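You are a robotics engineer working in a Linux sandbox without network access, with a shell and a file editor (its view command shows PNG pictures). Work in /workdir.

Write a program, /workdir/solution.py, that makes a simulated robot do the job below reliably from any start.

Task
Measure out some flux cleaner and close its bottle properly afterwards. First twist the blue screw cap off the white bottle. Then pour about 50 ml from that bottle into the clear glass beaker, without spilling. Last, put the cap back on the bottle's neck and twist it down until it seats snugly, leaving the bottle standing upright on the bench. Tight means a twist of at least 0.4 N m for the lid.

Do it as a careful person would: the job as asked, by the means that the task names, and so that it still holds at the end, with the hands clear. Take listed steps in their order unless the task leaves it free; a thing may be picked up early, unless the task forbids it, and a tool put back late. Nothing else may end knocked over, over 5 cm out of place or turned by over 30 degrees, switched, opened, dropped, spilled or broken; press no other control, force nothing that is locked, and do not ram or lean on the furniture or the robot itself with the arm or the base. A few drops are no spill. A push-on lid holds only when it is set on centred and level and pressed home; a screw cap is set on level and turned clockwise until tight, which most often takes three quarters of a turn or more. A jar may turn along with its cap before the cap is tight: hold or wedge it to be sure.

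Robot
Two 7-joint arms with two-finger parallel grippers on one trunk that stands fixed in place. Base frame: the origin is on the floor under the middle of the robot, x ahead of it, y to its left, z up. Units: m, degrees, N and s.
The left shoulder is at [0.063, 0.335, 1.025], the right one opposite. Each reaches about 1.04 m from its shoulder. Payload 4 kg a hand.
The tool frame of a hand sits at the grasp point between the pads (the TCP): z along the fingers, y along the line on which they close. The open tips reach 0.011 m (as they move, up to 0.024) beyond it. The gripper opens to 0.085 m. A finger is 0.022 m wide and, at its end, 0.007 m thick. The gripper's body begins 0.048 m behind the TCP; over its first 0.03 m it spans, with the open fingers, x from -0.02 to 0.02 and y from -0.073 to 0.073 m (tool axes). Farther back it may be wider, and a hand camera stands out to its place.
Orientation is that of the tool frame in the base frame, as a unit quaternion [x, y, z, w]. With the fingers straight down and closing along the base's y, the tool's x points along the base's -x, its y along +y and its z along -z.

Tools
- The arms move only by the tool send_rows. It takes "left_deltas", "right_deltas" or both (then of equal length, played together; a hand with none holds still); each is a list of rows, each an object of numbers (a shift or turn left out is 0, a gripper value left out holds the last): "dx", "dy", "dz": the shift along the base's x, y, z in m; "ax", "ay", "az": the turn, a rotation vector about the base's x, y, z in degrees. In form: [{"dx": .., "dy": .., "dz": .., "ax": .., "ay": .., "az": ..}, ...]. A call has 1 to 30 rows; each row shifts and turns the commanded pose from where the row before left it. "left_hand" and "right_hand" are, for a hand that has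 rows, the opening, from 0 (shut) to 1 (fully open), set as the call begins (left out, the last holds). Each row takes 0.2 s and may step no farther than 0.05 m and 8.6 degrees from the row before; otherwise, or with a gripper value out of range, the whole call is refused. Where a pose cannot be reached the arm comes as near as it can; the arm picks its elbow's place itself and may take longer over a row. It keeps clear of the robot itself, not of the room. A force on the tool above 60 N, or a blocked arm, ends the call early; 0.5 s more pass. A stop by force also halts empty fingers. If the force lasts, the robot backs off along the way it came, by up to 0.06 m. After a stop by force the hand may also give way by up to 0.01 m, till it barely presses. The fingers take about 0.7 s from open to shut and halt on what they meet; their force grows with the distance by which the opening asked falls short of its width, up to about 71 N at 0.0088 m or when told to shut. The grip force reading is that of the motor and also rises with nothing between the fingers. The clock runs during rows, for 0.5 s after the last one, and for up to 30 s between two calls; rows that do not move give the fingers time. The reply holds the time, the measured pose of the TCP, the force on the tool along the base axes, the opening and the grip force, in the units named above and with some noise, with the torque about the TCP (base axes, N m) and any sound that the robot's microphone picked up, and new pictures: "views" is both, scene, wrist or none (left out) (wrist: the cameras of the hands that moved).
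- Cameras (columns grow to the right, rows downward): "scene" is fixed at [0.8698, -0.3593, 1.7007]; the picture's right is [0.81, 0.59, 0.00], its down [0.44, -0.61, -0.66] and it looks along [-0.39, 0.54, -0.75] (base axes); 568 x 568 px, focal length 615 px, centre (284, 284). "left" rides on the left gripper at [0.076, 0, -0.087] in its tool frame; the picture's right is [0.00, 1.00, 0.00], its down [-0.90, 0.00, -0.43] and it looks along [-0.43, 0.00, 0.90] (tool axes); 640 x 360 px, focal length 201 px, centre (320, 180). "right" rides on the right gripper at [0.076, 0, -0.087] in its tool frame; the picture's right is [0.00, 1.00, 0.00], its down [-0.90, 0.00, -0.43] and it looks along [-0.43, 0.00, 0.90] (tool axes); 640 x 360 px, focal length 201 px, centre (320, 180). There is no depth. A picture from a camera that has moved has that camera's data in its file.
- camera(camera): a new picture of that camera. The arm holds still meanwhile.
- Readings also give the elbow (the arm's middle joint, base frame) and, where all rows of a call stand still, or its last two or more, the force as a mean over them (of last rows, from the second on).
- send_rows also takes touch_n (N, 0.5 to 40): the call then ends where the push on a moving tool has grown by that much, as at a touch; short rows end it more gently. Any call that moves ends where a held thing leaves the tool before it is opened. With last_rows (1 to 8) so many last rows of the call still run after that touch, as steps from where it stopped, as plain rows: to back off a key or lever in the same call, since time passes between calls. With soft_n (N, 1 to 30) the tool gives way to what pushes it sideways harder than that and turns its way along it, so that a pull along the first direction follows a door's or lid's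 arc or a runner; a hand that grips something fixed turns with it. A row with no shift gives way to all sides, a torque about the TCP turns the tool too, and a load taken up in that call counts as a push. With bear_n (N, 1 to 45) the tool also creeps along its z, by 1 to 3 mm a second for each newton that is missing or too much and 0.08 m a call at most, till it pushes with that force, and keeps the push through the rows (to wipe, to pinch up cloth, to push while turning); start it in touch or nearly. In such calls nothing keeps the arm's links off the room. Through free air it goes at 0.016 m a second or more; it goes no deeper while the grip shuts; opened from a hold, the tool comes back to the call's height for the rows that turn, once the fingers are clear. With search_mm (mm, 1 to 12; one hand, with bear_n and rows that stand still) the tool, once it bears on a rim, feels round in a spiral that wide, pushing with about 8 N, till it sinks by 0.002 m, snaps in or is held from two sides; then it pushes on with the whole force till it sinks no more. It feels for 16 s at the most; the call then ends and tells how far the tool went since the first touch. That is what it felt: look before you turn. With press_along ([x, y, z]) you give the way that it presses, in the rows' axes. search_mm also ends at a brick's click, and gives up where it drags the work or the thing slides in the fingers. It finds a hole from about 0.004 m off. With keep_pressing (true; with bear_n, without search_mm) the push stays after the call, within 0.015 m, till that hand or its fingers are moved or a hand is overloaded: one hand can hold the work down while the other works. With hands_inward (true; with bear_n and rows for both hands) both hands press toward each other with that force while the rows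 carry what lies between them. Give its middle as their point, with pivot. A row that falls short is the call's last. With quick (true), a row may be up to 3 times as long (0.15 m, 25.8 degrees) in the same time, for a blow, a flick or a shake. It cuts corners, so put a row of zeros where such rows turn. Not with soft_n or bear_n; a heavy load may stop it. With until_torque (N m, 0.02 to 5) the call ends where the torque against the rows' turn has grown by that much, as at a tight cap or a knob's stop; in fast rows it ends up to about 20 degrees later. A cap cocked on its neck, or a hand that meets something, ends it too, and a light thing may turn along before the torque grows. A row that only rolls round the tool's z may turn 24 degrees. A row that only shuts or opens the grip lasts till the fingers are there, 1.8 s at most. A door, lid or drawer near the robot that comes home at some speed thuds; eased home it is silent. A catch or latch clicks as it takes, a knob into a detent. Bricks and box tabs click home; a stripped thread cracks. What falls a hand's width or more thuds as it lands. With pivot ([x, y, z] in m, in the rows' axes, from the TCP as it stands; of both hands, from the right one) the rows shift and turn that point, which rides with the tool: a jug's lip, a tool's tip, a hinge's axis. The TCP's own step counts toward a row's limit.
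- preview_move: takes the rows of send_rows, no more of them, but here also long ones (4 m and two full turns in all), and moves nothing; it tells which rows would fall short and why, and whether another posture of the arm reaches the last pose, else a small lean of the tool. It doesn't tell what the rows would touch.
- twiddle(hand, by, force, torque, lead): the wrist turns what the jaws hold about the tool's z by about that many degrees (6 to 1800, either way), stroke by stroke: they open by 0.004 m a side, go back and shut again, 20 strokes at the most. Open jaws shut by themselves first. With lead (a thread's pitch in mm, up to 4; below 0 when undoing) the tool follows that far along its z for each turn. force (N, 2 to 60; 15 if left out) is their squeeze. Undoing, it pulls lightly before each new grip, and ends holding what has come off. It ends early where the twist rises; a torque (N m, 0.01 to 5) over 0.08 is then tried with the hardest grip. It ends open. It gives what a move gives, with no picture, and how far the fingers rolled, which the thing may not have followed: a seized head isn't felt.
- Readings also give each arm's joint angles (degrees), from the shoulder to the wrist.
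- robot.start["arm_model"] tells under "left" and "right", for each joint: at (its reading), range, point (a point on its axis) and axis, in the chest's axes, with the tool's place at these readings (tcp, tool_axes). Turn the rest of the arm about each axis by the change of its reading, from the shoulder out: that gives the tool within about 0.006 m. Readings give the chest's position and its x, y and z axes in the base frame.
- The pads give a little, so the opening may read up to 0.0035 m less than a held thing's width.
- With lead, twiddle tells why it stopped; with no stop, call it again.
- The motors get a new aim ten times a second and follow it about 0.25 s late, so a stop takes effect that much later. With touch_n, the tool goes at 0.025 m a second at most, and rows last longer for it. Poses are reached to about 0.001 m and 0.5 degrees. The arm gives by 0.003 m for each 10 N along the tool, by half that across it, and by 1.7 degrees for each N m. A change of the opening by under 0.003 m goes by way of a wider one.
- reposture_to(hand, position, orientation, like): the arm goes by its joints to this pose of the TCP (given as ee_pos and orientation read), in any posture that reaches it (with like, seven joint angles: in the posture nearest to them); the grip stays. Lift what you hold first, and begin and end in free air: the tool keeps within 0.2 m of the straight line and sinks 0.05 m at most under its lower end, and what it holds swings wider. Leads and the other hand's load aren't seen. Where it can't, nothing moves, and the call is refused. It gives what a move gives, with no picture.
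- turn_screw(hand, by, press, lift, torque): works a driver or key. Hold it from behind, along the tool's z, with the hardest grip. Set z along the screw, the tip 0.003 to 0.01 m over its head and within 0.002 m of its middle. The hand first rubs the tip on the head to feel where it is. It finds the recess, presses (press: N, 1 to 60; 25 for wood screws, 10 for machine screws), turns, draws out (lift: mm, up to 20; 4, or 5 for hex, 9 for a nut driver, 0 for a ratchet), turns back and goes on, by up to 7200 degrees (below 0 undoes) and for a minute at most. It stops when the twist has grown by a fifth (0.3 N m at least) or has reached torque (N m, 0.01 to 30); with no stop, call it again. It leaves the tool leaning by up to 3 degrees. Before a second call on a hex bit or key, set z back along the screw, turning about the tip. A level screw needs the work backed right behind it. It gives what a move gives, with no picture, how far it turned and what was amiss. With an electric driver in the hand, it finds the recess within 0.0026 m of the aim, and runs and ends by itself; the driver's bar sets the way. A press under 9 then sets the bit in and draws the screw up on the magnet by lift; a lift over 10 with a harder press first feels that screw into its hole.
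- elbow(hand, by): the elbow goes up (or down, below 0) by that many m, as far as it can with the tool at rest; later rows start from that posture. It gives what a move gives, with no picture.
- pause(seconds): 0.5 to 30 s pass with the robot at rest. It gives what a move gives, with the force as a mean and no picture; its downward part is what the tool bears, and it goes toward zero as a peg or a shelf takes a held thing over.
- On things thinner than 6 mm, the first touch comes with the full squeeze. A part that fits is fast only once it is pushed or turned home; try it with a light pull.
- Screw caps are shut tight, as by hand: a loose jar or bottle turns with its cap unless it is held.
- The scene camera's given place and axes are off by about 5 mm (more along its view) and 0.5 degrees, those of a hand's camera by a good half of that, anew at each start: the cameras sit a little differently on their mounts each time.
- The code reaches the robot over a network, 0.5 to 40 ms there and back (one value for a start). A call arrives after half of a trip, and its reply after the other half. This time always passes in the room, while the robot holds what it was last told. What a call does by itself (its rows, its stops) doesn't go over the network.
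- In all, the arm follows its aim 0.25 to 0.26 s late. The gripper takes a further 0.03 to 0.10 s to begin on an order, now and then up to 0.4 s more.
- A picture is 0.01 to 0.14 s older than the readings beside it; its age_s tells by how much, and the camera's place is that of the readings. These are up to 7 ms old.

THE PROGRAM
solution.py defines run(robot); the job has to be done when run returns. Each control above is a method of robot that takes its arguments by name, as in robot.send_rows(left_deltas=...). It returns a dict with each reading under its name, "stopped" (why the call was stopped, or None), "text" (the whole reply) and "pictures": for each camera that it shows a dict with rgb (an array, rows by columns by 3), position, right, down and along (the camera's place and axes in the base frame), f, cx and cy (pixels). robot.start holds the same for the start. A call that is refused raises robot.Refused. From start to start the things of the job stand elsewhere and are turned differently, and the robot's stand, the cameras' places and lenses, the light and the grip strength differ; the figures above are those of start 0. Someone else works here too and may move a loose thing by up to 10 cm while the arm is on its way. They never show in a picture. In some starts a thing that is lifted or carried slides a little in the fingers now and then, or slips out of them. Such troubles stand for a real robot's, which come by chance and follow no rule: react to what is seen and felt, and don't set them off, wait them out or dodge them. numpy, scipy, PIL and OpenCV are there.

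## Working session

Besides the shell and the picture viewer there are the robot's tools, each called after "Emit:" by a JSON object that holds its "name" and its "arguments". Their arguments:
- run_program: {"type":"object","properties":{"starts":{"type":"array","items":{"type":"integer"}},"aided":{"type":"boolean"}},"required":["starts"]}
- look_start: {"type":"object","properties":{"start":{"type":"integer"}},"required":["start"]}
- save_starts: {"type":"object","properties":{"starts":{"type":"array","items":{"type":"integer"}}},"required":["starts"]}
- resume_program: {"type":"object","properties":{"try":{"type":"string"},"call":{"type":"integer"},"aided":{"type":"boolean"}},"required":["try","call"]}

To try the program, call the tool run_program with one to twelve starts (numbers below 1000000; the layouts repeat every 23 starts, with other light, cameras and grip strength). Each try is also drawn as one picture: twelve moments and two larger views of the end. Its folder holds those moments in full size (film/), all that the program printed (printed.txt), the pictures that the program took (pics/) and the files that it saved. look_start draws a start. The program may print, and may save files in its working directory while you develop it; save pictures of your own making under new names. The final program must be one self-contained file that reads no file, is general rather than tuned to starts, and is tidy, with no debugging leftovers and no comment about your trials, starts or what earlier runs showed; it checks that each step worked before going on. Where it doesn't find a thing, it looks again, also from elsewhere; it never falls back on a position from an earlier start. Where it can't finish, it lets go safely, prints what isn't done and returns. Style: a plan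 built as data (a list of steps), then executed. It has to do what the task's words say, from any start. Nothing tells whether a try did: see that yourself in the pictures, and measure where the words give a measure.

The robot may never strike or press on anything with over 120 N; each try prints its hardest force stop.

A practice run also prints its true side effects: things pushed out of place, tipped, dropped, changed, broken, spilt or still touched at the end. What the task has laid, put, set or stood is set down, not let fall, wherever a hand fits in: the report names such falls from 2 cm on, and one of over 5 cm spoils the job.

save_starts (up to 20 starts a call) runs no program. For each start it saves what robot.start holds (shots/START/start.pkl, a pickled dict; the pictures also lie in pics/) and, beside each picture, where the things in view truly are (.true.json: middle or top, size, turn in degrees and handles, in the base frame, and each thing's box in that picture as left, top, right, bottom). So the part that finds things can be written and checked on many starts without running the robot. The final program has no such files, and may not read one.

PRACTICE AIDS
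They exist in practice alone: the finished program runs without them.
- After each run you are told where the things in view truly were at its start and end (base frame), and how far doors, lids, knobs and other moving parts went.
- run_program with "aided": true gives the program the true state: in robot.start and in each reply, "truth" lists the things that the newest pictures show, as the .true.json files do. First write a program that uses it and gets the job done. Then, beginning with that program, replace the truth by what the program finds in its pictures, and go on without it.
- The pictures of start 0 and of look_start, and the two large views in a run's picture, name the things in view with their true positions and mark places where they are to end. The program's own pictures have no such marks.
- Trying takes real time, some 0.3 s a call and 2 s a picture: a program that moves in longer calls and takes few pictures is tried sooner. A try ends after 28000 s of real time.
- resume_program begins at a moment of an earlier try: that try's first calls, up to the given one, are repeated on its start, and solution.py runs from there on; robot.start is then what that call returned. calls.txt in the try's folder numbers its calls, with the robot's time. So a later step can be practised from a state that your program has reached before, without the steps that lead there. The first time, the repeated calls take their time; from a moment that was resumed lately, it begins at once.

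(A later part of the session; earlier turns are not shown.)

```bash
cd /workdir && sed -n 420,800p dev/core.py
```

```text
def hand_balls(pose):
    return np.c_[pose.point(HAND[:, :3]), HAND[:, 3]]


def strain(hand, pose):
    """The cost of a pose for an arm with its elbow up: 0 is easy, infinite is out of reach."""
    fingers = pose.R.apply(UP)
    wrist = pose.p - WRIST * fingers - SHOULDER[hand]
    reach, out = np.linalg.norm(wrist), unit(wrist)
    if not 0.27 < reach < 0.722:
        return np.inf
    along = (UPPER_ARM ** 2 - FOREARM ** 2 + reach ** 2) / (2 * reach)
    elbow = along * out + np.sqrt(UPPER_ARM ** 2 - along ** 2) * unit(UP - out * out[2])
    bend = np.degrees(np.arccos(np.clip(unit(wrist - elbow) @ fingers, -1, 1)))
    if bend > 110:
        return np.inf
    return (max(0, reach - 0.66, 0.33 - reach) / 0.05) ** 2 + (max(0, bend - 85) / 25) ** 2


def crowding(balls, things):
    """The cost of the balls' nearness to things that stand about as (foot, radius, height)."""
    balls, gap = np.vstack(balls), np.inf
    for foot, radius, height in things:
        aside = np.linalg.norm(balls[:, :2] - foot[:2], axis=1) - radius
        above = balls[:, 2] - BENCH - height
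        apart = np.where((aside > 0) & (above > 0), np.hypot(aside, above), np.maximum(aside, above))
        gap = min(gap, (apart - balls[:, 3]).min())
    return np.inf if gap < 0.006 else (max(0, 0.05 - gap) / 0.015) ** 2


def cheapest(options):
    return min(options, key=lambda option: option[0])


def plan_grasp(hand, hold, foot, things):
    """The cost and the yaw of the best way to the standing bottle."""
    def option(off):
        yaw = heading(foot - SHOULDER[hand]) + off
        high, near, at = hold.approach(foot, yaw)
        poses = [high, near, at, at.shifted(HIGH * UP), near.shifted((at.p - near.p) / 2),
                 near.shifted((high.p - near.p) / 3)]
        return (max(strain(hand, pose) for pose in poses) + (off / 40) ** 2
                + crowding([hand_balls(pose) for pose in poses], things)), yaw
    return cheapest(option(off) for off in range(-75, 76, 5))


def plan_place(hand, hold, foot, things):
    """The place nearest to that foot at which the held bottle can be put down, and the yaw."""
    def option(place):
        cost, yaw = plan_grasp(hand, hold, place, things)
        return cost + crowding([np.r_[place[:2], BENCH + 0.05, BODY_R]], things), (place, yaw)
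    for away in (0, 0.015, 0.03, 0.05, 0.08, 0.11):
        cost, best = cheapest(option(foot + away * flat(angle)) for angle in range(0, 360, 30 if away else 360))
        if cost < np.inf:
            return best
    raise Trouble('there is no free place for the bottle')


def plan_pour(hand, hold, beaker, things):
    """The cost, the yaw and the side of the best way to pour."""
    def option(off, side):
        yaw = heading(beaker - SHOULDER[hand]) + off
        poses = [hold.pouring(beaker, yaw, side, tilt, VIEW_BACK, HIGH - LOW) for tilt in (0, 30, VIEW_TILT)]
        poses += [hold.pouring(beaker, yaw, side, *how) for how in ((VIEW_TILT, VIEW_BACK), (72,), (88,))]
        return (max(strain(hand, pose) for pose in poses) + (off / 40) ** 2 + 0.5 * (side != SIDE[hand])
                + crowding([hold.balls(pose) for pose in poses], things)), (yaw, side)
    return cheapest(option(off, side) for off in range(-60, 61, 10) for side in (1, -1))


def plan_work(hand, hold, things):
    """The cost, the mouth's place and the yaw at which the capper best reaches the cap."""
    side, tilt = SIDE[hand], np.radians(WORK_TILT)

    def option(x, y, off):
        mouth = np.array([x, side * y, BENCH + 0.07 + MOUTH_H * np.cos(tilt) + BODY_R * np.sin(tilt)])
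        yaw = heading(mouth - SHOULDER[hand]) + side * off
        pose = hold.pose(mouth, yaw, side * WORK_TILT)
        return (strain(hand, pose) + strain(OTHER[hand], hold.capping(pose, 0.06)) + (off / 40) ** 2
                + ((0.7 - x) / 0.04) ** 2 + crowding([hold.balls(pose)], things)), (mouth, yaw)
    return cheapest(option(x, y, off) for x in (0.58, 0.62, 0.66, 0.68, 0.7)
                    for y in np.arange(-0.3, 0.11, 0.05) for off in (-30, -15, 0, 15))


def likeliest_spot(guess, misses):
    """Where between the fingers the cap's middle most likely is, given where it is not."""
    spots = guess + np.mgrid[-20:21, -8:9].reshape(2, -1).T * 0.0002
    odds = np.exp(-0.5 * (((spots - guess) / [0.001, 0.0004]) ** 2).sum(1))
    for miss in misses:
        odds *= 1 - 0.8 * np.exp(-0.5 * (np.linalg.norm(spots - miss, axis=1) / 0.0008) ** 4)
    return spots[odds.argmax()]


def side_posture(hand, yaw):
    """Joint angles, roughly, of an arm that grips from the side with its elbow up."""
    return [-SIDE[hand] * yaw - 15, 30, -20, 115, 0, -40, 15]


def lookout(hand, x, y, z, inward):
    """A pose over the front of the bench from which the hand's camera sees all of it."""
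    side = SIDE[hand]
    R = turn(UP, -side * inward) * turn([0, 1, 0], -44) * Rotation.from_quat([0, 1, 0, 0])
    return Pose(np.array([x, side * y, z]), R)


# ---------------------------------------------------------------- moving

class Arms:
    """The robot's controls, with each move checked."""

    def __init__(self, robot):
        self.robot, self.now, self.mounts = robot, robot.start, {}

    def call(self, control, **arguments):
        self.now = getattr(self.robot, control)(**arguments)
        return self.now

    def pose(self, hand):
        return Pose(np.array(self.now[hand + '_ee_pos']), Rotation.from_quat(self.now[hand + '_orientation']))

    def gap(self, hand):
        return self.now[hand + '_finger_gap']

    def wrist(self, hand):
        return self.now[hand + '_joint angles'][6]

    def weigh(self, hand, seconds):
        return -self.call('pause', seconds=seconds)[hand + '_mean force'][2]

    def scene(self):
        return View(self.robot.camera(camera='scene')['pictures']['scene'])

    def look(self, hand):
        """A new view from the hand's camera, in that hand's tool frame."""
        self.call('pause', seconds=0.5)
        view = View(self.robot.camera(camera=hand)['pictures'][hand])
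        return view.placed(*self.mounts[hand]) if hand in self.mounts else view.moved(self.pose(hand).inverse())

    def look_out(self, hand):
        """A new view from the hand's camera, in the base frame."""
        return self.look(hand).moved(self.pose(hand))

    def grip(self, hand, opening):
        self.call('send_rows', **{hand + '_deltas': [{}] * 4, hand + '_hand': opening})

    def play(self, hand, poses, step, angle, **options):
        """Send the hand through the poses; gives the reason if it was stopped."""
        rows, last = [], self.pose(hand)
        for pose in poses:
            shift, spin = pose.p - last.p, np.degrees((pose.R * last.R.inv()).as_rotvec())
            count = int(max(np.linalg.norm(shift) / step, np.linalg.norm(spin) / angle)) + 1
            row = dict(zip(('dx', 'dy', 'dz', 'ax', 'ay', 'az'), (np.r_[shift, spin] / count).tolist()))
            rows, last = rows + [row] * count, pose
        for first in range(0, len(rows), 30):
            stop = self.call('send_rows', **{hand + '_deltas': rows[first:first + 30]}, **options)['stopped']
            if stop and 'left the tool' in stop:
                raise Slipped(stop)
            if stop:
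                return stop
        return None

    def move(self, hand, poses, step=0.02, angle=4.0):
        """Go through the poses, and make up for any give that the arm had at the outset."""
        wanted = poses[-1]
        for way, near in ((poses, 0.002), ([wanted], 0.008)):
            stop = self.play(hand, way, step, angle)
            if stop:
                raise Trouble(stop)
            reached = self.pose(hand)
            if distance(reached.p, wanted.p) < near and (reached.R * wanted.R.inv()).magnitude() < 8 * near:
                return
        raise FellShort(f'the {hand} hand fell short of its pose')

    def feel(self, hand, pose, force, step=0.003):
        """Go slowly towards the pose; tells whether the hand touched something on the way."""
        return self.play(hand, [pose], step, 2.0, touch_n=force) is not None

    def reposture(self, hand, pose, like):
        stop = self.call('reposture_to', hand=hand, position=pose.p.tolist(),
                         orientation=pose.R.as_quat().tolist(), like=like)['stopped']
        if stop:
            raise Trouble(stop)

    def raise_elbow(self, hand):
        """Bring a sagging elbow up again, which keeps the wrist off its limits."""
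        if abs(self.now[hand + '_joint angles'][2]) > 40:
            self.call('elbow', hand=hand, by=0.2)

    def roll_to(self, hand, wrist):
        """Roll the hand about its fingers till its last joint reads so."""
        pose = self.pose(hand)
        angles = np.linspace(0, SIDE[hand] * (wrist - self.wrist(hand)), 5)[1:]
        self.move(hand, [Pose(pose.p, pose.R * turn(UP, angle)) for angle in angles], angle=8.0)


# ---------------------------------------------------------------- the job

class Job:
    def __init__(self, robot):
        self.arms = Arms(robot)
        self.holder = self.capper = None
        self.bottle = self.beaker = self.spray = None    # their feet on the bench
        self.yaw = None                                  # of the holder, where the bottle stood
        self.hold = self.neck = Hold()                   # the bottle in the holder
        self.cap = None                                  # the cap's middle in the capper
        self.free_wrist = None                           # the capper's last joint before twisting
        self.sideways = set()                            # hands turned to grip from the side
        self.gauge = None
        self.poured, self.onset = 0.0, None              # and the tilt at which pouring began
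        self.holding = self.has_cap = self.opened = False
        self.capped = True

    # Finding things.

    def things(self, with_beaker=True):
        tall = [] if self.spray is None else [(self.spray, SPRAY_R, SPRAY_H)]
        return tall + [(self.beaker, BEAKER_R + 0.008, BEAKER_H + 0.002)] * with_beaker

    def all_views(self):
        return [self.arms.scene()] + [self.arms.look_out(hand) for hand in SIDE]

    def calibrate(self, hand):
        start = self.arms.robot.start
        pose = Pose(np.array(start[hand + '_ee_pos']), Rotation.from_quat(start[hand + '_orientation']))
        view = self.arms.look(hand)
        first = View(start['pictures'][hand]).moved(pose.inverse()).placed(view.place, view.axes)
        shift, quality = fit_mount([first, view])
        self.arms.mounts[hand] = view.place + shift * (quality > 0.2), view.axes

    def spot_bottle(self, views):
        foot, strength = scan(views, bottle_sign)
        if strength > 0.55:
            self.bottle = foot
        return strength > 0.55

    def spot_beaker(self, views, shun=(), least=0.4):
        foot, strength = scan(views, beaker_sign, shun)
        if strength > least:
            self.beaker = foot
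        return strength > least

    def beaker_has_moved(self):
        before = self.beaker
        return self.spot_beaker(self.all_views(), least=0.8) and distance(before, self.beaker) > 0.025

    def survey(self):
        arms, views = self.arms, [View(self.arms.robot.start['pictures']['scene'])]
        for where in ((0.54, 0.15, 1.22, 10), (0.56, 0.25, 1.26, 0), (0.46, 0.13, 1.34, 0)):
            for hand in SIDE:
                arms.move(hand, [lookout(hand, *where)], 0.04, 8.0)
                if hand not in arms.mounts:
                    self.calibrate(hand)
            views = (views or [arms.scene()]) + [arms.look_out(hand) for hand in SIDE]
            if self.spot_bottle(views) and self.spot_beaker(views):
                foot, strength = scan(views, spray_sign, [self.bottle])
                self.spray = foot if strength > 1.6 else None
                return
            views = []
        raise Trouble('the bottle or the beaker is not to be seen')

    def see_standing(self, spread):
        """Find the bottle near where it is thought to stand; gives how far off it was."""
        foot, quality = fit_standing(self.arms.look_out(self.holder), self.bottle, spread, self.capped)
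        if quality < 0.25:
            return np.inf
        off, self.bottle = distance(foot[:2], self.bottle[:2]), np.r_[foot[:2], BENCH]
        return off

    def see_held(self, view=None, play=0.0):
        """Find how the bottle lies in the fingers now; gives the cap's height over its seat."""
        for _ in range(2):
            mouth, lean, _, lift, quality = fit_held(view or self.arms.look(self.holder), self.capped, play)
            if quality > 0.22:
                break
            view = None
        if quality <= 0.22 or not 0.0625 < self.arms.gap(self.holder) < 0.072:
            raise Slipped('the bottle has slipped in the fingers')
        self.hold, self.neck = Hold(mouth * [1, 0, 1], lean), Hold(mouth, lean)
        return lift

    def check_cap(self):
        if self.arms.gap(self.capper) < 0.028:
            raise Slipped('the cap has slipped out of the fingers')

    def cap_seat(self):
        """Where the middle of the seated cap would be, in the capper's tool frame."""
        seat = self.arms.pose(self.holder).point(self.neck.mouth + (CAP_MID - MOUTH_H) * self.neck.axis)
        return self.arms.pose(self.capper).inverse().point(seat)

    def see_cap(self):
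        """Find how deep in the fingers the cap is that touches the bottle; gives its lift."""
        view = self.arms.look_out(self.holder).moved(self.arms.pose(self.capper).inverse())
        seat = np.r_[self.cap[:2], self.cap_seat()[2]]
        lift, quality = fit_cap_lift(view, seat)
        if quality < 0.07:
            return np.inf
        self.cap = seat - lift * UP
        return lift

    # Taking the bottle and putting it down.

    def choose_hands(self):
        def cost(hand):
            return (plan_grasp(hand, Hold(), self.bottle, self.things())[0]
                    + plan_pour(hand, Hold(), self.beaker, self.things(False))[0]
                    + plan_work(hand, Hold(), self.things())[0]
                    - 3 * (hand == self.holder))
        if self.holder is None or not self.opened:
            self.holder = min(SIDE, key=cost)
        self.capper = OTHER[self.holder]

    def park(self, hand):
        pose = lookout(hand, 0.47, 0.38, 1.27, -20)
        if hand in self.sideways:
            self.arms.reposture(hand, pose, self.arms.robot.start[hand + '_joint angles'])
            self.sideways.remove(hand)
        elif distance(self.arms.pose(hand).p, pose.p) > 0.01:
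            if self.holding and distance(self.arms.pose(hand).p, self.over_mouth(0).p) < 0.045:
                if not self.has_cap:
                    self.arms.grip(hand, CAP_OPENING)
                self.lift_capper()
            self.arms.move(hand, [pose], 0.025, 6.0)

    def reach_for_bottle(self):
        """Bring the open fingers round the bottle; False if things are not as they were seen."""
        arms, hand = self.arms, self.holder
        cost, self.yaw = plan_grasp(hand, Hold(), self.bottle, self.things())
        if cost == np.inf:
            return False
        high = Hold().approach(self.bottle, self.yaw)[0]
        if hand in self.sideways:
            arms.move(hand, [high])
        else:
            arms.reposture(hand, high, side_posture(hand, self.yaw))
            self.sideways.add(hand)
        if self.see_standing(0.04) > 0.03 or self.beaker_has_moved():
            return False
        arms.move(hand, [Hold().approach(self.bottle, self.yaw)[1]])
        if self.see_standing(0.02) < 0.015:
            arms.move(hand, Hold().approach(self.bottle, self.yaw)[1:], 0.012)
            if self.see_standing(0.012) < 0.006:
                arms.move(hand, Hold().approach(self.bottle, self.yaw)[2:], 0.005)
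                return True
        self.back_away()
        return False

    def back_away(self):
        near = self.arms.pose(self.holder).shifted(-0.08 * flat(self.yaw) + 0.017 * UP)
        high = Hold().approach(self.bottle, self.yaw)[0]
        self.arms.move(self.holder, [near, Pose(np.r_[near.p[:2], high.p[2]], high.R)], 0.015)

    def take_bottle(self):
        arms = self.arms
        for _ in range(6):
            self.choose_hands()
            if not self.has_cap:
                self.park(self.capper)
            if not self.reach_for_bottle():
                views = self.all_views()
                self.spot_beaker(views)
                if self.capped:
                    self.spot_bottle(views)
                continue
            arms.grip(self.holder, 0.0)
            self.holding = True
            try:
                if arms.play(self.holder, [arms.pose(self.holder).shifted(0.04 * UP)], 0.008, 2.0):
                    raise Slipped('the bottle did not lift freely')
                self.check_hold()
                return
            except Slipped:
                self.let_bottle_go()
        raise Trouble('the bottle could not be gripped')

    def check_hold(self, view=None):
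        self.see_held(view)
        if not self.hold.is_firm():
            raise Slipped('the bottle has slid too far in the fingers')

    def let_bottle_go(self):
```

```bash
cd /workdir && sed -n 800,1130p dev/core.py; cat dev/hook.py
```

```text
    def let_bottle_go(self):
        """Lower the bottle till the bench bears it, open the fingers and back away."""
        arms, hand = self.arms, self.holder
        for _ in range(4):
            pose = arms.pose(hand)
            if arms.gap(hand) < 0.01 or arms.weigh(hand, 2) < 1.0 and pose.p[2] < BENCH + MOUTH_H:
                break
            arms.feel(hand, Pose(np.r_[pose.p[:2], BENCH + GRIP_H - 0.02], pose.R), 3.0)
        else:
            raise Trouble('the bottle did not meet the bench')
        arms.grip(hand, 1.0)
        self.holding = False
        self.back_away()

    def carry(self, foot, yaw):
        """Right the bottle, and carry it above the things on the bench to over the given place."""
        arms, hold = self.arms, self.hold
        pose = arms.pose(self.holder)
        axis, mouth = pose.R.apply(hold.axis), pose.point(hold.mouth)
        now = heading(pose.R.apply(np.cross([0, 1, 0], hold.axis)) * -1)
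        lowest = mouth[2] - MOUTH_H * axis[2] - BODY_R * np.hypot(*axis[:2])
        raised = pose.shifted(max(0, BENCH + HIGH - lowest) * UP)
        arms.move(self.holder, [raised, hold.upright(mouth, now, HIGH)], 0.014, 3.5)
        arms.raise_elbow(self.holder)
        try:
            arms.move(self.holder, [hold.upright(foot, yaw, HIGH)])
        except FellShort:
            arms.reposture(self.holder, hold.upright(foot, yaw, HIGH + 0.05), side_posture(self.holder, yaw))
            arms.move(self.holder, [hold.upright(foot, yaw, HIGH)])

    def put_bottle_down(self):
        arms = self.arms
        self.park(self.capper)
        place, self.yaw = plan_place(self.holder, self.hold, self.bottle, self.things())
        self.bottle = place
        self.carry(place, self.yaw)
        try:
            for up in (0.06, 0.012):
                self.see_held()
                arms.move(self.holder, [self.hold.upright(place, self.yaw, up)], 0.012, 3.0)
        except Slipped:
            pass
        self.let_bottle_go()
        if self.see_standing(0.04) == np.inf:
            raise Trouble('the bottle is not seen standing upright')

    # The cap.

    def present(self):
        """Hold the bottle still, leaning towards the capper."""
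        cost, (mouth, yaw) = plan_work(self.holder, self.hold, self.things())
        if cost == np.inf:
            raise Slipped('the capper cannot reach the bottle as it is held')
        if distance(self.arms.pose(self.holder).point(self.hold.mouth), mouth) > 0.03:
            self.carry(mouth, yaw)
        for _ in range(3):
            before = self.hold
            self.arms.move(self.holder, [before.pose(mouth, yaw, SIDE[self.holder] * WORK_TILT)], 0.012, 3.0)
            self.check_hold()
            if distance(before.mouth, self.hold.mouth) < 0.004 and abs(before.lean - self.hold.lean) < 3:
                break

    def over_mouth(self, above):
        return self.neck.capping(self.arms.pose(self.holder), above)

    def bring_capper(self):
        hover = self.over_mouth(0.06)
        if distance(self.arms.pose(self.capper).p, hover.p) > 0.08:
            aside = 0.3 * (self.arms.pose(self.capper).p - hover.p)
            self.arms.move(self.capper, [hover.shifted(aside + 0.01 * UP), hover], 0.025, 6.0)
            self.free_wrist = self.arms.wrist(self.capper)

    def twist(self, above, **how):
        """Centre the open fingers on the cap and twist it; gives why the twisting stopped."""
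        for step in (0.008, 0.003):
            self.arms.move(self.capper, [self.over_mouth(above)], step)
        reply = self.arms.call('twiddle', hand=self.capper, **how)
        if 'crack' in reply['text']:
            raise Trouble('the thread cracked')
        return reply['stopped'] or ''

    def lift_capper(self):
        """Draw the capper off along the bottle's axis and unwind its wrist."""
        pose = self.arms.pose(self.capper)
        self.arms.move(self.capper, [Pose(self.over_mouth(0.055).p, pose.R)], 0.008)
        self.arms.roll_to(self.capper, self.free_wrist)

    def take_cap_off(self):
        arms = self.arms
        arms.grip(self.capper, CAP_OPENING)
        self.bring_capper()
        for _ in range(4):
            lift = self.see_held(play=0.012)
            stop = self.twist(0.011 + lift, by=-900, force=60, lead=-3)
            pose, self.cap = arms.pose(self.capper), self.cap_seat() * [1, 0, 1] - CAP_LOOSE * UP
            if 'come off' in stop and not arms.feel(self.capper, pose.shifted(pose.R.apply(-0.016 * UP)), 10.0):
                self.has_cap, self.opened, self.capped = True, True, False
                self.lift_capper()
                self.check_cap()
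                return self.see_held()
            arms.grip(self.capper, CAP_OPENING)
            self.lift_capper()
        raise Trouble('the cap did not come off')

    def uncap(self):
        if self.capped:
            self.present()
            self.take_cap_off()
        self.park(self.capper)

    def cap_over_mouth(self, gap, spot):
        """The capper's pose that holds the cap level, its edge that far over the mouth."""
        level = self.over_mouth(gap + CAP_MID - CAP_LOW)
        return Pose(level.point(-np.r_[spot, self.cap[2]]), level.R)

    def set_cap_on(self):
        """Lower the cap till it touches; let go if it is over the neck, else aim anew."""
        arms, hand, misses = self.arms, self.capper, []
        for _ in range(24):
            self.check_cap()
            self.see_held()
            spot = likeliest_spot(self.cap[:2], misses[-12:])
            arms.move(hand, [self.cap_over_mouth(0.008, spot)], 0.005)
            arms.feel(hand, self.cap_over_mouth(-0.03, spot), 3.5, 0.0015)
            fingertips_on_ring = self.cap_seat()[2] + CAP_MID - RING_H < 0.0213
            if self.see_cap() < MOUTH_H - CAP_LOW - 0.0028 or fingertips_on_ring:
                arms.grip(hand, CAP_OPENING)
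                self.has_cap, self.capped = False, True
                return
            misses.append(self.cap_seat()[:2])
            arms.move(hand, [self.cap_over_mouth(0.026, spot)], 0.006)
        raise Trouble('the cap did not go onto the neck')

    def tighten(self):
        """Twist the cap down; tells whether it has become tight on its seat."""
        for _ in range(2):
            lift = self.see_held(play=0.012)
            stop = self.twist(0.0135 + lift, by=900, force=30, lead=3, torque=TIGHT_NM)
            self.arms.grip(self.capper, CAP_OPENING)
            self.lift_capper()
            if 'torque asked for' in stop and self.see_held(play=0.012) < 0.001:
                return True
        return False

    def recap(self):
        self.present()
        self.bring_capper()
        for tries_left in (2, 1, 0):
            if self.has_cap:
                self.set_cap_on()
            if self.tighten():
                return self.park(self.capper)
            if tries_left:
                self.take_cap_off()
        raise Trouble('the cap did not seat tightly')

    # The pour.

    def see_beaker(self, view, spread):
        """Find the beaker near where it is thought to stand."""
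        def mark(feet, width):
            return rim_mark(view, feet, width) if self.poured else beaker_sign(view, feet, width)
        foot, quality = search(mark, self.beaker, [spread, spread, 0.001], (4, 2.5, 1.5), 4000)
        if quality > 0.22:
            self.beaker = foot
        return quality > 0.22

    def go_to_beaker(self):
        """Bring the tilted bottle low beside the beaker; gives the way to pour and a view."""
        arms, hand, shun = self.arms, self.holder, []
        for _ in range(5):
            cost, way = plan_pour(hand, self.hold, self.beaker, self.things(False))
            if cost == np.inf:
                raise Trouble('there is no free way to pour')
            poses = [self.hold.pouring(self.beaker, *way, tilt, VIEW_BACK, HIGH - LOW)
                     for tilt in np.linspace(0, VIEW_TILT, 5)]
            self.carry(poses[0].point(self.hold.mouth), way[0])
            arms.move(hand, poses[1:], 0.012, 3.0)
            view = arms.look(hand)
            self.check_hold(view)
            if self.see_beaker(view.moved(arms.pose(hand)), 0.03):
                view = self.view_beaker(way)
                if self.see_beaker(view, 0.008):
                    return way, view
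            shun.append(self.beaker)
            if not self.spot_beaker(self.all_views(), shun):
                self.carry(*plan_work(hand, self.hold, self.things())[1])
                self.spot_beaker(self.all_views(), shun[:-1])
                shun = []
        raise Trouble('the beaker is not to be seen')

    def view_beaker(self, way):
        arms = self.arms
        arms.move(self.holder, [self.hold.pouring(self.beaker, *way, VIEW_TILT, VIEW_BACK)], 0.012, 2.5)
        view = arms.look(self.holder)
        self.see_held(view)
        return view.moved(arms.pose(self.holder))

    def beaker_is_below(self, view):
        return search(lambda feet, width: rim_mark(view, feet, width),
                      self.beaker, [0.006, 0.006, 0.002], (4, 3), 400)[1] > 0.25

    def dose(self, way, tilt):
        """Tip the bottle over the beaker till the flow has died down; gives the tilt reached."""
        arms, hand, dry = self.arms, self.holder, min(72, tilt - 9)
        arms.move(hand, [self.hold.pouring(self.beaker, *way, dry)], 0.012, 2.5)
        view = arms.look(hand)
        self.check_hold(view)
        if not self.beaker_is_below(view.moved(arms.pose(hand))):
            return None
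        poses = [self.hold.pouring(self.beaker, *way, angle) for angle in (dry, tilt - 5, tilt)]
        arms.move(hand, poses[:2], 0.006, 2.0)
        arms.move(hand, poses[2:], 0.005, 0.7)
        arms.call('pause', seconds=8)
        reached = np.degrees(np.arccos(arms.pose(hand).R.apply(self.hold.axis)[2]))
        arms.move(hand, poses[:1], 0.006, 2.5)
        arms.call('pause', seconds=1.5)
        return reached

    def measure(self, view, full_weight):
        """Check the amount that the tilt tells against the level and, in doubt, the weight."""
        seen = self.gauge.millilitres(view)
        if seen is None or abs(seen - self.poured) > 6:
            weighed = (full_weight - self.arms.weigh(self.holder, 30)) / N_PER_ML
            others = [weighed] if seen is None else [weighed, seen]
            amount = max(0, np.clip(self.poured, min(others) - 4, max(others) + 4))
            self.onset += (self.poured - amount) / ML_PER_DEGREE
            self.poured = amount

    def pour(self):
        self.park(self.capper)
        way, view = self.go_to_beaker()
        full_weight = self.arms.weigh(self.holder, 30) + self.poured * N_PER_ML
        if self.gauge is None:
            self.gauge = Gauge(view, self.beaker)
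            self.onset = FULL_TILT - max(0, full_weight - FULL_N - 0.08) / N_PER_ML / ML_PER_DEGREE
        for _ in range(25):
            tilt = self.onset + min(TARGET_ML, self.poured + DOSE_ML) / ML_PER_DEGREE
            if self.poured > TARGET_ML - SHORT_ML or tilt > 100:
                break
            reached = self.dose(way, tilt)
            if reached is not None:
                self.poured = max(self.poured, (reached - self.onset) * ML_PER_DEGREE)
            view = self.view_beaker(way)
            self.gauge.foot = self.beaker
            if reached is None or not self.gauge.in_place(view):
                way, view = self.go_to_beaker()
                self.gauge.foot = self.beaker
            if reached is not None:
                self.measure(view, full_weight)
        if not -SHORT_ML < self.poured - TARGET_ML < OVER_ML:
            raise Trouble(f'the beaker holds about {self.poured:.0f} ml')

    # The end.

    def lay_cap_down(self):
        """Set the cap down on a bare part of the bench."""
        arms, hand = self.arms, self.capper
        R = turn(UP, 20 * SIDE[hand]) * turn([0, 1, 0], -20) * Rotation.from_quat([0, 1, 0, 0])
        places = np.array([(x, SIDE[hand] * y, BENCH) for x in np.arange(0.62, 0.82, 0.01)
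                           for y in np.arange(0.1, 0.5, 0.01)])
        standing = self.things() + [(self.bottle, BODY_R, CAP_TOP)]
        free = [strain(hand, pose.shifted(0.22 * UP)) + crowding([hand_balls(pose)], standing) < 3
                for pose in (Pose(place + 0.03 * UP, R) for place in places)]
        bare = bare_sign(arms.scene(), places) + bare_sign(arms.look_out(hand), places)
        low = Pose(places[np.argmax(bare * free)] + 0.015 * UP, R)
        arms.move(hand, [low.shifted(0.24 * UP), low.shifted(0.14 * UP)])
        arms.feel(hand, low, 3.0)
        if arms.pose(hand).p[2] < BENCH + 0.04:
            arms.grip(hand, 0.5)
            self.has_cap = False
        arms.move(hand, [low.shifted(0.24 * UP)])

    def clear_hands(self):
        """Put down whatever is still held, and move the hands away."""
        if self.holding:
            self.put_bottle_down()
        if self.has_cap:
            self.lay_cap_down()
        if self.capper:
            self.park(self.capper)

    def recover(self):
        """After a slip: see where the cap is, put the bottle down and grip it afresh."""
        if self.has_cap and self.arms.gap(self.capper) < 0.02:
            view = self.arms.look(self.holder)
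            self.has_cap, self.capped = False, fit_held(view, True, 0.012)[-1] > fit_held(view, False)[-1]
            self.arms.grip(self.capper, CAP_OPENING)
        self.put_bottle_down()
        self.take_bottle()


# Each step: what it is, how it is done, and what must hold before it.
PLAN = [
    ('find the bottle and the beaker', Job.survey, lambda job: True),
    ('pick up the bottle', Job.take_bottle, lambda job: job.bottle is not None and job.beaker is not None),
    ('twist the cap off', Job.uncap, lambda job: job.holding),
    ('pour 50 ml into the beaker', Job.pour, lambda job: job.holding and job.opened),
    ('screw the cap back on', Job.recap, lambda job: job.holding and job.has_cap),
    ('stand the bottle on the bench', Job.put_bottle_down, lambda job: job.holding),
    ('clear the hands', Job.clear_hands, lambda job: True),
]


def attempt(job, step):
    """Do a step; if the bottle slips meanwhile, grip it afresh and do the step again."""
    for _ in range(3):
        try:
            return step(job)
        except Slipped:
            job.recover()
    return step(job)


def run(robot):
    job, undone = Job(robot), []
    for name, step, ready in PLAN:
        try:
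            if not ready(job):
                raise Trouble('an earlier step failed')
            attempt(job, step)
        except (Trouble, robot.Refused) as why:
            undone.append(f'Not done: {name} ({why}).')
    print('\n'.join(undone) or f'Done: about {job.poured:.0f} ml poured, cap tight, bottle standing.')


# ---- development hook
import pickle, time, traceback, sys
np.set_printoptions(suppress=True, linewidth=220, precision=2)
LOG = open('log.txt', 'w')
def say(*a): print(*a, file=LOG, flush=True)
class Spy:
    def __init__(s, robot):
        s._r, s.start, s.Refused, s.n, s.known, s.now, s.job, s.prev = robot, robot.start, robot.Refused, 0, {}, robot.start, None, {}
        s.keep('start', robot.start)
    def keep(s, tag, out):
        for t in out.get('truth', []): s.known[t['name']] = t
        if out.get('pictures'):
            j = s.job
            pickle.dump(dict(tag=tag, pics={c: dict(p) for c, p in out['pictures'].items()}, truth=out.get('truth'), now={k: v for k, v in s.now.items() if k not in ('pictures', 'text', 'arm_model', 'truth')},
                H=j and j.holder, mounts=j and j.arms.mounts, beaker=j and j.beaker, bottle=j and j.bottle, capped=j and j.capped), open(f'p{s.n:03d}_{tag}.pkl', 'wb'))
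    def __getattr__(s, name):
        def f(**k):
            stack = [fr.name for fr in traceback.extract_stack() if fr.name in vars(Job)]
            out = getattr(s._r, name)(**k); s.n += 1
            if 'left_ee_pos' in out: s.now = out
            s.keep('-'.join(stack[-2:]), out)
            msg = ''
            if name != 'camera' and s.job.holder:
                for nm, h in (('flux cleaner bottle', s.job.holder), ('lid', s.job.capper), ('lab beaker', None)):
                    t = next((t for t in out.get('truth', []) if t['name'] == nm), None)
                    if not t: continue
                    c = np.array(t['centre'])
                    if h and s.now[h + '_finger_gap'] < 0.075 and s.now[h + '_gripper_force'] > 20:
                        P = Pose(np.array(s.now[h + '_ee_pos']), Rotation.from_quat(s.now[h + '_orientation'])); loc = P.inverse().point(c) * 1000
                        if nm + 'h' not in s.prev or np.linalg.norm(loc - s.prev[nm + 'h']) > 2.5: msg += f" {nm[:4]} IN HAND {loc.round(1)} tilt {t.get('tilt')};"; s.prev[nm + 'h'] = loc
                    elif nm != 'lid' and nm in s.prev and np.linalg.norm(c - s.prev[nm]) > 0.003: msg += f" {nm[:4]} MOVED {np.round(c - s.prev[nm], 3) * 1000};"
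                    s.prev[nm] = c
            extra = [l for l in out['text'].split('\n') if l and not l.startswith(('left', 'right', 'chest', 'time', 'stopped'))] if name != 'camera' else []
            if name == 'pause' and k['seconds'] > 1.6: msg += f" force {out[s.job.holder + '_mean force']}"
            if msg or extra or out.get('stopped') or name == 'twiddle':
                say(s.n, out.get('time_s'), '/'.join(stack[-2:]), name, msg, out.get('stopped') or '', extra or '')
            return out
        return f
def true(name): return np.array(SPY.known[name]['centre']) if name in SPY.known else np.full(3, np.nan)
def wrap(owner, name, after):
    f = owner[name] if isinstance(owner, dict) else getattr(owner, name)
    def g(*a, **k):
        r = f(*a, **k); say('   ', SPY.n, name, after(r, *a, **k)); return r
    owner.__setitem__(name, g) if isinstance(owner, dict) else setattr(owner, name, g)
G = globals()
def held_err(r, view, capped, play=0):
    P = SPY.job.arms.pose(SPY.job.holder); a = leaning(r[1], r[2])
    return f"mouth {r[0] * 1000} lean {r[1]:.1f} roll {r[2]:.1f} lift {r[3] * 1000:.1f} q {r[4]:.2f} err {(r[0] - 0.084 * a - P.inverse().point(true('flux cleaner bottle'))) * 1000} gap {SPY.job.arms.gap(SPY.job.holder)}" + (f" truelift {np.linalg.norm(true('lid') - true('flux cleaner bottle')) * 1000 - 79:.1f}" if play else '')
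wrap(G, 'fit_held', held_err)
wrap(G, 'fit_mount', lambda r, v: f"{r[0] * 1000} q {r[1]:.2f}")
wrap(G, 'fit_standing', lambda r, *a: f"err {(r[0] - true('flux cleaner bottle'))[:2] * 1000} q {r[1]:.2f}")
NAMES = {'bottle_sign': 'flux cleaner bottle', 'beaker_sign': 'lab beaker', 'spray_sign': 'flux cleaner spray bottle'}
wrap(G, 'scan', lambda r, v, sign, *a: f"{sign.__name__} {r[0][:2] * 1000} err {(r[0] - true(NAMES[sign.__name__]))[:2] * 1000} strength {r[1]:.2f}")
wrap(Job, 'see_beaker', lambda r, j, *a: f"{r} err {(j.beaker - true('lab beaker'))[:2] * 1000} z {(j.beaker[2] - BENCH) * 1000:.1f} q {LASTQ[0]:.2f}")
wrap(Gauge, 'millilitres', lambda r, g, v: f"{r} model {SPY.job.poured:.1f} rim {g.steady(v)[1]:.2f}/{g.clear:.2f} peak {(g.profile(v, g.steady(v)[0] + g.offset) - g.empty).max():.2f}")
wrap(Job, 'dose', lambda r, j, w, t: f'TILT {r} asked {t:.2f} true ml {15.2 * ((r or 0) - 80.71):.1f}')
wrap(Job, 'measure', lambda r, j, *a: f'poured {j.poured:.1f}')
wrap(Arms, 'raise_elbow', lambda r, a, h: f"{a.now[h + '_joint angles']}")
wrap(Job, 'carry', lambda r, j, *a: f"{j.arms.now[j.holder + '_joint angles']}")
wrap(Job, 'see_cap', lambda r, j: f"lift {r * 1000:.1f} q {LASTQ[0]:.2f} seat {j.cap_seat() * 1000} cap {j.cap * 1000} true {j.arms.pose(j.capper).inverse().point(true('lid')) * 1000}")
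wrap(G, 'likeliest_spot', lambda r, g, m: f'{r * 1000}')
wrap(Job, 'choose_hands', lambda r, j: j.holder)
wrap(Job, 'present', lambda r, j: f"{j.arms.pose(j.holder).point(j.hold.mouth)}")
wrap(Job, 'bring_capper', lambda r, j: f"{j.arms.now[j.capper + '_joint angles']}")
wrap(Job, 'go_to_beaker', lambda r, j: f"{r[0]} {j.arms.now[j.holder + '_joint angles']}")
LASTQ = [0]; _search = search
def search(*a):
    r = _search(*a); LASTQ[0] = r[1]; return r
_init = Job.__init__
def init(s, robot): _init(s, robot); robot.job = s
Job.__init__ = init
_tinit = Trouble.__init__
def tinit(s, *a):
    _tinit(s, *a); say('!!! TROUBLE', SPY.n, type(s).__name__, a, [fr.name for fr in traceback.extract_stack() if fr.name in vars(Job)], SPY.now['left_joint angles'], SPY.now['right_joint angles'])
Trouble.__init__ = tinit
_run = run
def run(robot):
    global SPY
    SPY = Spy(robot)
    try: _run(SPY)
    except Exception as e: say(traceback.format_exc()); print('CRASH', repr(e)[:150])
    say('END', SPY.now['time_s'])
```

Emit:
{"name": "run_program", "arguments": {"starts": [39,31,33,25], "aided": true}}

```text
start 39: the program ran to its end; ended at 401 s after 158 calls; force stops 0; side effects: none; picture: runs/021_start39/film.png
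truly, at the start (base frame, m): flux cleaner bottle middle [0.985, 0.02, 0.984], turned 170.0 degrees; lab beaker middle [0.842, 0.113, 0.947], turned -80.0 degrees
truly, at the end (base frame, m): flux cleaner bottle middle [0.968, -0.008, 0.984], turned 160.0 degrees; lab beaker middle [0.842, 0.113, 0.947], turned -80.0 degrees; lid middle [0.968, -0.008, 1.063], turned -113.0 degrees; steel parts dish middle [0.886, -0.17, 0.921], turned -90.0 degrees; flux cleaner spray bottle middle [1.186, 0.21, 1.012], turned -90.0 degrees; flux cleaner spray bottle trigger middle [1.186, 0.241, 1.08], turned to -0.0 degrees (shut 0.0, open 20.0)
truly, parts that move: flux cleaner spray bottle trigger turns from 0 (shut) to 20 (open) degrees: -0 at the start, -0 to -0 on the way, -0 at the end; left side bench drawer slides from 0 (shut) to 415 (open) mm: 0 at the start, 0 to 0 on the way, 0 at the end; parts scale tare button slides from 0 (shut) to 2 (open) mm: -0 at the start, -0 to -0 on the way, -0 at the end
Done: about 53 ml poured, cap tight, bottle standing.

start 31: the program ran to its end; ended at 55 s after 41 calls; force stops 0; side effects: wash tipped; picture: runs/021_start31/film.png
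truly, at the start (base frame, m): flux cleaner bottle middle [0.892, 0.23, 0.984], turned 142.0 degrees; lab beaker middle [0.687, -0.012, 0.947], turned -38.0 degrees
truly, at the end (base frame, m): flux cleaner bottle middle [0.805, 0.152, 0.934], turned 135.0 degrees; lab beaker middle [0.687, -0.012, 0.947], turned -38.0 degrees; flux cleaner spray bottle trigger middle [1.027, 0.241, 1.08], turned to -0.0 degrees (shut 0.0, open 20.0); lid middle [0.749, 0.096, 0.934], turned 135.0 degrees; flux cleaner spray bottle middle [1.027, 0.21, 1.012], turned -90.0 degrees; lot card middle [0.71, 0.37, 0.9], turned -93.0 degrees; ink pad middle [0.94, 0.4, 0.908], turned -90.0 degrees; rubber stamp middle [0.91, 0.53, 0.939], turned -90.0 degrees; lot card middle [0.71, 0.53, 0.9], turned -88.0 degrees; marker pen middle [0.72, -0.4, 0.909], turned -70.0 degrees
truly, parts that move: flux cleaner spray bottle trigger turns from 0 (shut) to 20 (open) degrees: -0 at the start, -0 to -0 on the way, -0 at the end; left side bench drawer slides from 0 (shut) to 415 (open) mm: 0 at the start, 0 to 0 on the way, 0 at the end
Not done: twist the cap off (the bottle is not seen standing upright).
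Not done: pour 50 ml into the beaker (an earlier step failed).
Not done: screw the cap back on (an earlier step failed).
Not done: stand the bottle on the bench (an earlier step failed).

start 33: the program ran to its end; ended at 342 s after 154 calls; force stops 0; side effects: none; picture: runs/021_start33/film.png
truly, at the start (base frame, m): flux cleaner bottle middle [0.837, -0.059, 0.984], turned 87.0 degrees; lab beaker middle [0.873, 0.041, 0.947], turned -87.0 degrees
truly, at the end (base frame, m): flux cleaner bottle middle [0.836, -0.062, 0.984], turned 92.0 degrees; lab beaker middle [0.873, 0.041, 0.947], turned -87.0 degrees; lid middle [0.836, -0.062, 1.063], turned -177.0 degrees; steel parts dish middle [0.682, -0.27, 0.921], turned -90.0 degrees; flux cleaner spray bottle middle [0.982, 0.11, 1.012], turned -90.0 degrees; flux cleaner spray bottle trigger middle [0.982, 0.141, 1.08], turned to -0.0 degrees (shut 0.0, open 20.0); lot card middle [0.71, 0.43, 0.9], turned -88.0 degrees
truly, parts that move: flux cleaner spray bottle trigger turns from 0 (shut) to 20 (open) degrees: -0 at the start, -0 to -0 on the way, -0 at the end; right side bench drawer slides from 0 (shut) to 415 (open) mm: 0 at the start, 0 to 0 on the way, 0 at the end; left side bench drawer slides from 0 (shut) to 415 (open) mm: 0 at the start, 0 to 0 on the way, 0 at the end; parts scale tare button slides from 0 (shut) to 2 (open) mm: -0 at the start, -0 to -0 on the way, -0 at the end
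Done: about 50 ml poured, cap tight, bottle standing.

start 25: the program ran to its end; ended at 310 s after 126 calls; force stops 0; side effects: none; picture: runs/021_start25/film.png
truly, at the start (base frame, m): flux cleaner bottle middle [0.763, 0.131, 0.984], turned -114.0 degrees; lab beaker middle [0.779, -0.07, 0.947], turned -132.0 degrees
truly, at the end (base frame, m): flux cleaner bottle middle [0.761, 0.13, 0.984], turned -121.0 degrees; lab beaker middle [0.779, -0.07, 0.947], turned -132.0 degrees; lid middle [0.761, 0.13, 1.063], turned -30.0 degrees; lot card middle [0.71, 0.27, 0.9], turned -93.0 degrees; flux cleaner spray bottle trigger middle [1.031, 0.141, 1.08], turned to -0.0 degrees (shut 0.0, open 20.0); ink pad middle [0.94, 0.3, 0.908], turned -90.0 degrees; flux cleaner spray bottle middle [1.031, 0.11, 1.012], turned -90.0 degrees; rubber stamp middle [0.91, 0.43, 0.939], turned -90.0 degrees
truly, parts that move: flux cleaner spray bottle trigger turns from 0 (shut) to 20 (open) degrees: -0 at the start, -0 to -0 on the way, -0 at the end; left side bench drawer slides from 0 (shut) to 415 (open) mm: 0 at the start, 0 to 0 on the way, 0 at the end; right side bench drawer slides from 0 (shut) to 415 (open) mm: 0 at the start, 0 to 0 on the way, 0 at the end
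Done: about 53 ml poured, cap tight, bottle standing.
```

```bash
cd /workdir && cat runs/021_start31/log.txt | cut -c1-330; ls runs/021_start31 runs/021_start31/film runs/021_start31/pics
```

```text
    3 fit_mount [-0.19  0.66  2.17] q 0.65
    6 fit_mount [ 0.29 -0.45 -1.22] q 0.70
    10 scan bottle_sign [894. 229.] err [ 2. -1.] strength 2.01
    10 scan beaker_sign [690. -17.] err [ 3. -5.] strength 2.05
    10 scan spray_sign [1011.  205.] err [nan nan] strength 3.00
    10 choose_hands left
    14 fit_standing err [0.8  0.09] q 0.31
    19 scan beaker_sign [690. -17.] err [ 3. -5.] strength 1.15
    22 fit_standing err [0.92 0.17] q 0.41
    25 fit_standing err [-0.64  0.28] q 0.40
27 40.0 take_bottle send_rows  flux IN HAND [-3.3 -0.1 -0.7] tilt 0;  
    30 fit_held mouth [ 78.71  -0.32 -18.82] lean -12.6 roll -0.2 lift 0.0 q 0.42 err [ 0.45 -0.05  0.11] gap 0.0674
31 46.0 present/carry send_rows  flux IN HAND [-180.3   94.1  -31.6] tilt 90; stopped in row 7 (left hand): the held thing left the tool; the commanded pose is now the measured one ['heard: thud']
!!! TROUBLE 31 Slipped ('stopped in row 7 (left hand): the held thing left the tool; the commanded pose is now the measured one',) ['uncap', 'present', 'carry'] [-6.8, 42.7, -18.6, 81.8, 6.4, -19.8, 7.1] [20.8, -14.2, 9.8, 93.1, 25.8, 63.3, 145.6]
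    32 raise_elbow [-6.8, 42.8, -18.6, 81.8, 6.5, -20.0, 7.1]
    33 carry [-6.9, 42.7, -18.7, 82.0, 6.5, -19.9, 7.1]
    35 fit_held mouth [65.55 -3.5  13.17] lean 3.3 roll -0.1 lift 0.0 q 0.08 err [161.13 -98.12  39.08] gap 0.0
    37 fit_held mouth [64.87 -3.76 15.01] lean 4.8 roll -0.8 lift 0.0 q 0.08 err [160.7  -97.33  38.74] gap 0.0
!!! TROUBLE 37 Slipped ('the bottle has slipped in the fingers',) ['recover', 'put_bottle_down', 'see_held'] [-6.9, 42.7, -18.7, 82.0, 6.5, -19.9, 7.1] [20.8, -14.2, 9.8, 93.1, 25.8, 63.3, 145.6]
    41 fit_standing err [126.36  77.55] q 0.15
!!! TROUBLE 41 Trouble ('the bottle is not seen standing upright',) ['recover', 'put_bottle_down'] [-12.1, 32.1, -21.5, 97.4, 7.9, -25.0, 4.7] [20.8, -14.2, 9.8, 93.1, 25.8, 63.3, 145.6]
!!! TROUBLE 41 Trouble ('an earlier step failed',) [] [-12.1, 32.1, -21.5, 97.4, 7.9, -25.0, 4.7] [20.8, -14.2, 9.8, 93.1, 25.8, 63.3, 145.6]
!!! TROUBLE 41 Trouble ('an earlier step failed',) [] [-12.1, 32.1, -21.5, 97.4, 7.9, -25.0, 4.7] [20.8, -14.2, 9.8, 93.1, 25.8, 63.3, 145.6]
!!! TROUBLE 41 Trouble ('an earlier step failed',) [] [-12.1, 32.1, -21.5, 97.4, 7.9, -25.0, 4.7] [20.8, -14.2, 9.8, 93.1, 25.8, 63.3, 145.6]
END 55.0
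runs/021_start31:
calls.txt
film
film.png
log.txt
p000_start.pkl
p003_survey-calibrate.pkl
p006_survey-calibrate.pkl
p008_survey.pkl
p010_survey.pkl
p014_reach_for_bottle-see_standing.pkl
p015_beaker_has_moved-all_views.pkl
p017_beaker_has_moved-all_views.pkl
p019_beaker_has_moved-all_views.pkl
p022_reach_for_bottle-see_standing.pkl
p025_reach_for_bottle-see_standing.pkl
p030_check_hold-see_held.pkl
p035_put_bottle_down-see_held.pkl
p037_put_bottle_down-see_held.pkl
p041_put_bottle_down-see_standing.pkl
pics
printed.txt
solution.py

runs/021_start31/film:
00_0s.png
01_6s.png
02_17s.png
03_17s.png
04_26s.png
05_27s.png
06_33s.png
07_38s.png
08_46s.png
09_46s.png
10_52s.png
11_55s.png

runs/021_start31/pics:
000_left.json
000_left.png
000_right.json
000_right.png
000_scene.json
000_scene.png
003_left.json
003_left.png
007_right.json
007_right.png
009_left.json
009_left.png
011_right.json
011_right.png
017_left.json
017_left.png
018_scene.json
018_scene.png
020_left.json
020_left.png
022_right.json
022_right.png
026_left.json
026_left.png
029_left.json
029_left.png
035_left.json
035_left.png
041_left.json
041_left.png
043_left.json
043_left.png
048_left.json
048_left.png
```

View /workdir/runs/021_start31/film.png

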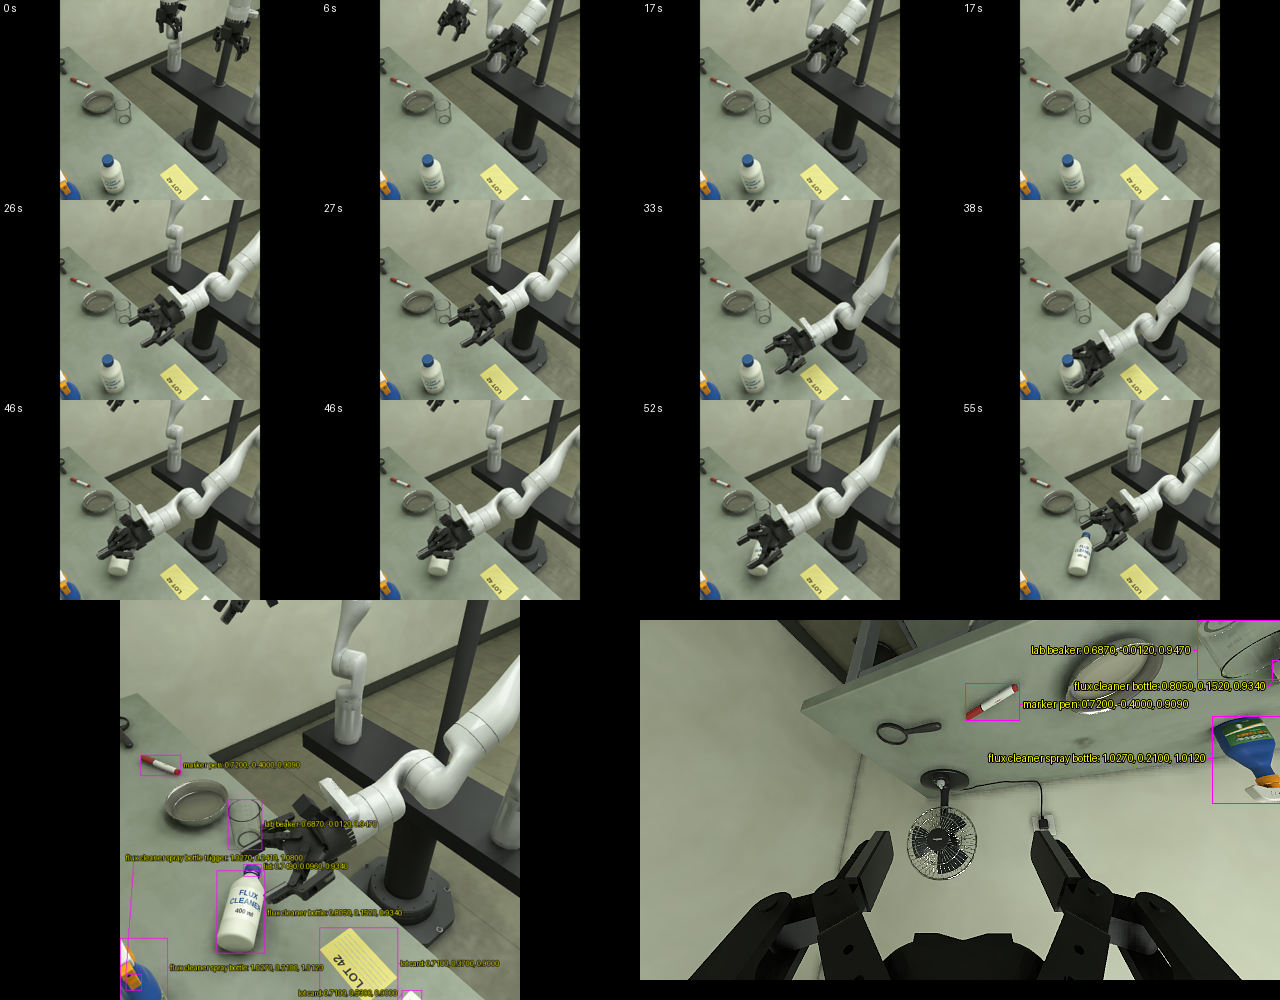

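```bash
cd /workdir && sed -n 24,36p runs/021_start31/calls.txt | cut -c1-260; echo; grep -l -E "left the tool|thud" runs/*/log.txt runs/*/printed.txt 2>/dev/null; grep -E "left the tool|thud" runs/*/log.txt runs/*/printed.txt | cut -c1-260; ls runs | tr '\n' ' '
```

```text
24 37.5 s pause
25 37.5 s camera
26 38.3 s send_rows
27 40.0 s send_rows
28 41.6 s send_rows
29 42.6 s pause
30 42.6 s camera
31 46.0 s send_rows
32 47.0 s send_rows
33 47.7 s send_rows
34 48.7 s pause
35 48.7 s camera
36 49.9 s pause

runs/010_start4/log.txt
runs/019_start16/log.txt
runs/021_start31/log.txt
runs/008_start1/printed.txt
runs/008_start2/printed.txt
runs/010_start4/log.txt:184 275.7 clear_hands/let_bottle_go send_rows  flux MOVED [  7.   8. -97.];  ['heard: thud']
runs/019_start16/log.txt:167 380.6 let_bottle_go/back_away send_rows  flux MOVED [-398.  -50. -953.];  ['heard: thud, thud, thud']
runs/021_start31/log.txt:31 46.0 present/carry send_rows  flux IN HAND [-180.3   94.1  -31.6] tilt 90; stopped in row 7 (left hand): the held thing left the tool; the commanded pose is now the measured one ['heard: thud']
runs/021_start31/log.txt:!!! TROUBLE 31 Slipped ('stopped in row 7 (left hand): the held thing left the tool; the commanded pose is now the measured one',) ['uncap', 'present', 'carry'] [-6.8, 42.7, -18.6, 81.8, 6.4, -19.8, 7.1] [20.8, -14.2, 9.8, 93.1, 25.8, 
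runs/008_start1/printed.txt:37 52.1 topour send_rows  flux MOVED [ 0.199  0.099 -0.119]; lid in hand [-16.6 221.  358.1] tilt 90 gap 0.0003; stopped in row 11 (left hand): the held thing left the tool; the commanded pose is now the measured one ['heard: thud']
runs/008_start1/printed.txt:STOP stopped in row 11 (left hand): the held thing left the tool; the commanded pose is now the measured one
runs/008_start2/printed.txt:69 204.1 seton twiddle  flux in hand [-12.    0.   -2.8] tilt 23 gap 0.065; lid in hand [-188.6  106.1  162.6] tilt 0 gap 0.0002; the grip shut on nothing ['heard: thud', 'fingers rolled: 310.0', 'strokes: 2']
003_start0 004_start0 005_start0 006_start0 007_start0 008_start1 008_start10 008_start11 008_start16 008_start2 008_start3 008_start4 008_start5 008_start6 008_start7 008_start8 008_start9 009_start6 010_start2 010_start4 010_start6 011_start1 011_start2 011_start4 011_start6 012_start1 012_start2 012_start3 012_start4 012_start6 013_start4 013_start6 014_start0 014_start10 014_start5 014_start7 014_start8 014_start9 015_start10 015_start11 015_start12 015_start13 016_start14 016_start15 016_start16 016_start17 017_start16 018_start14 019_start16 019_start18 019_start19 019_start20 019_start21 019_start22 020_start1 020_start16 020_start2 020_start3 021_start25 021_start31 021_start33 021_start39 
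```

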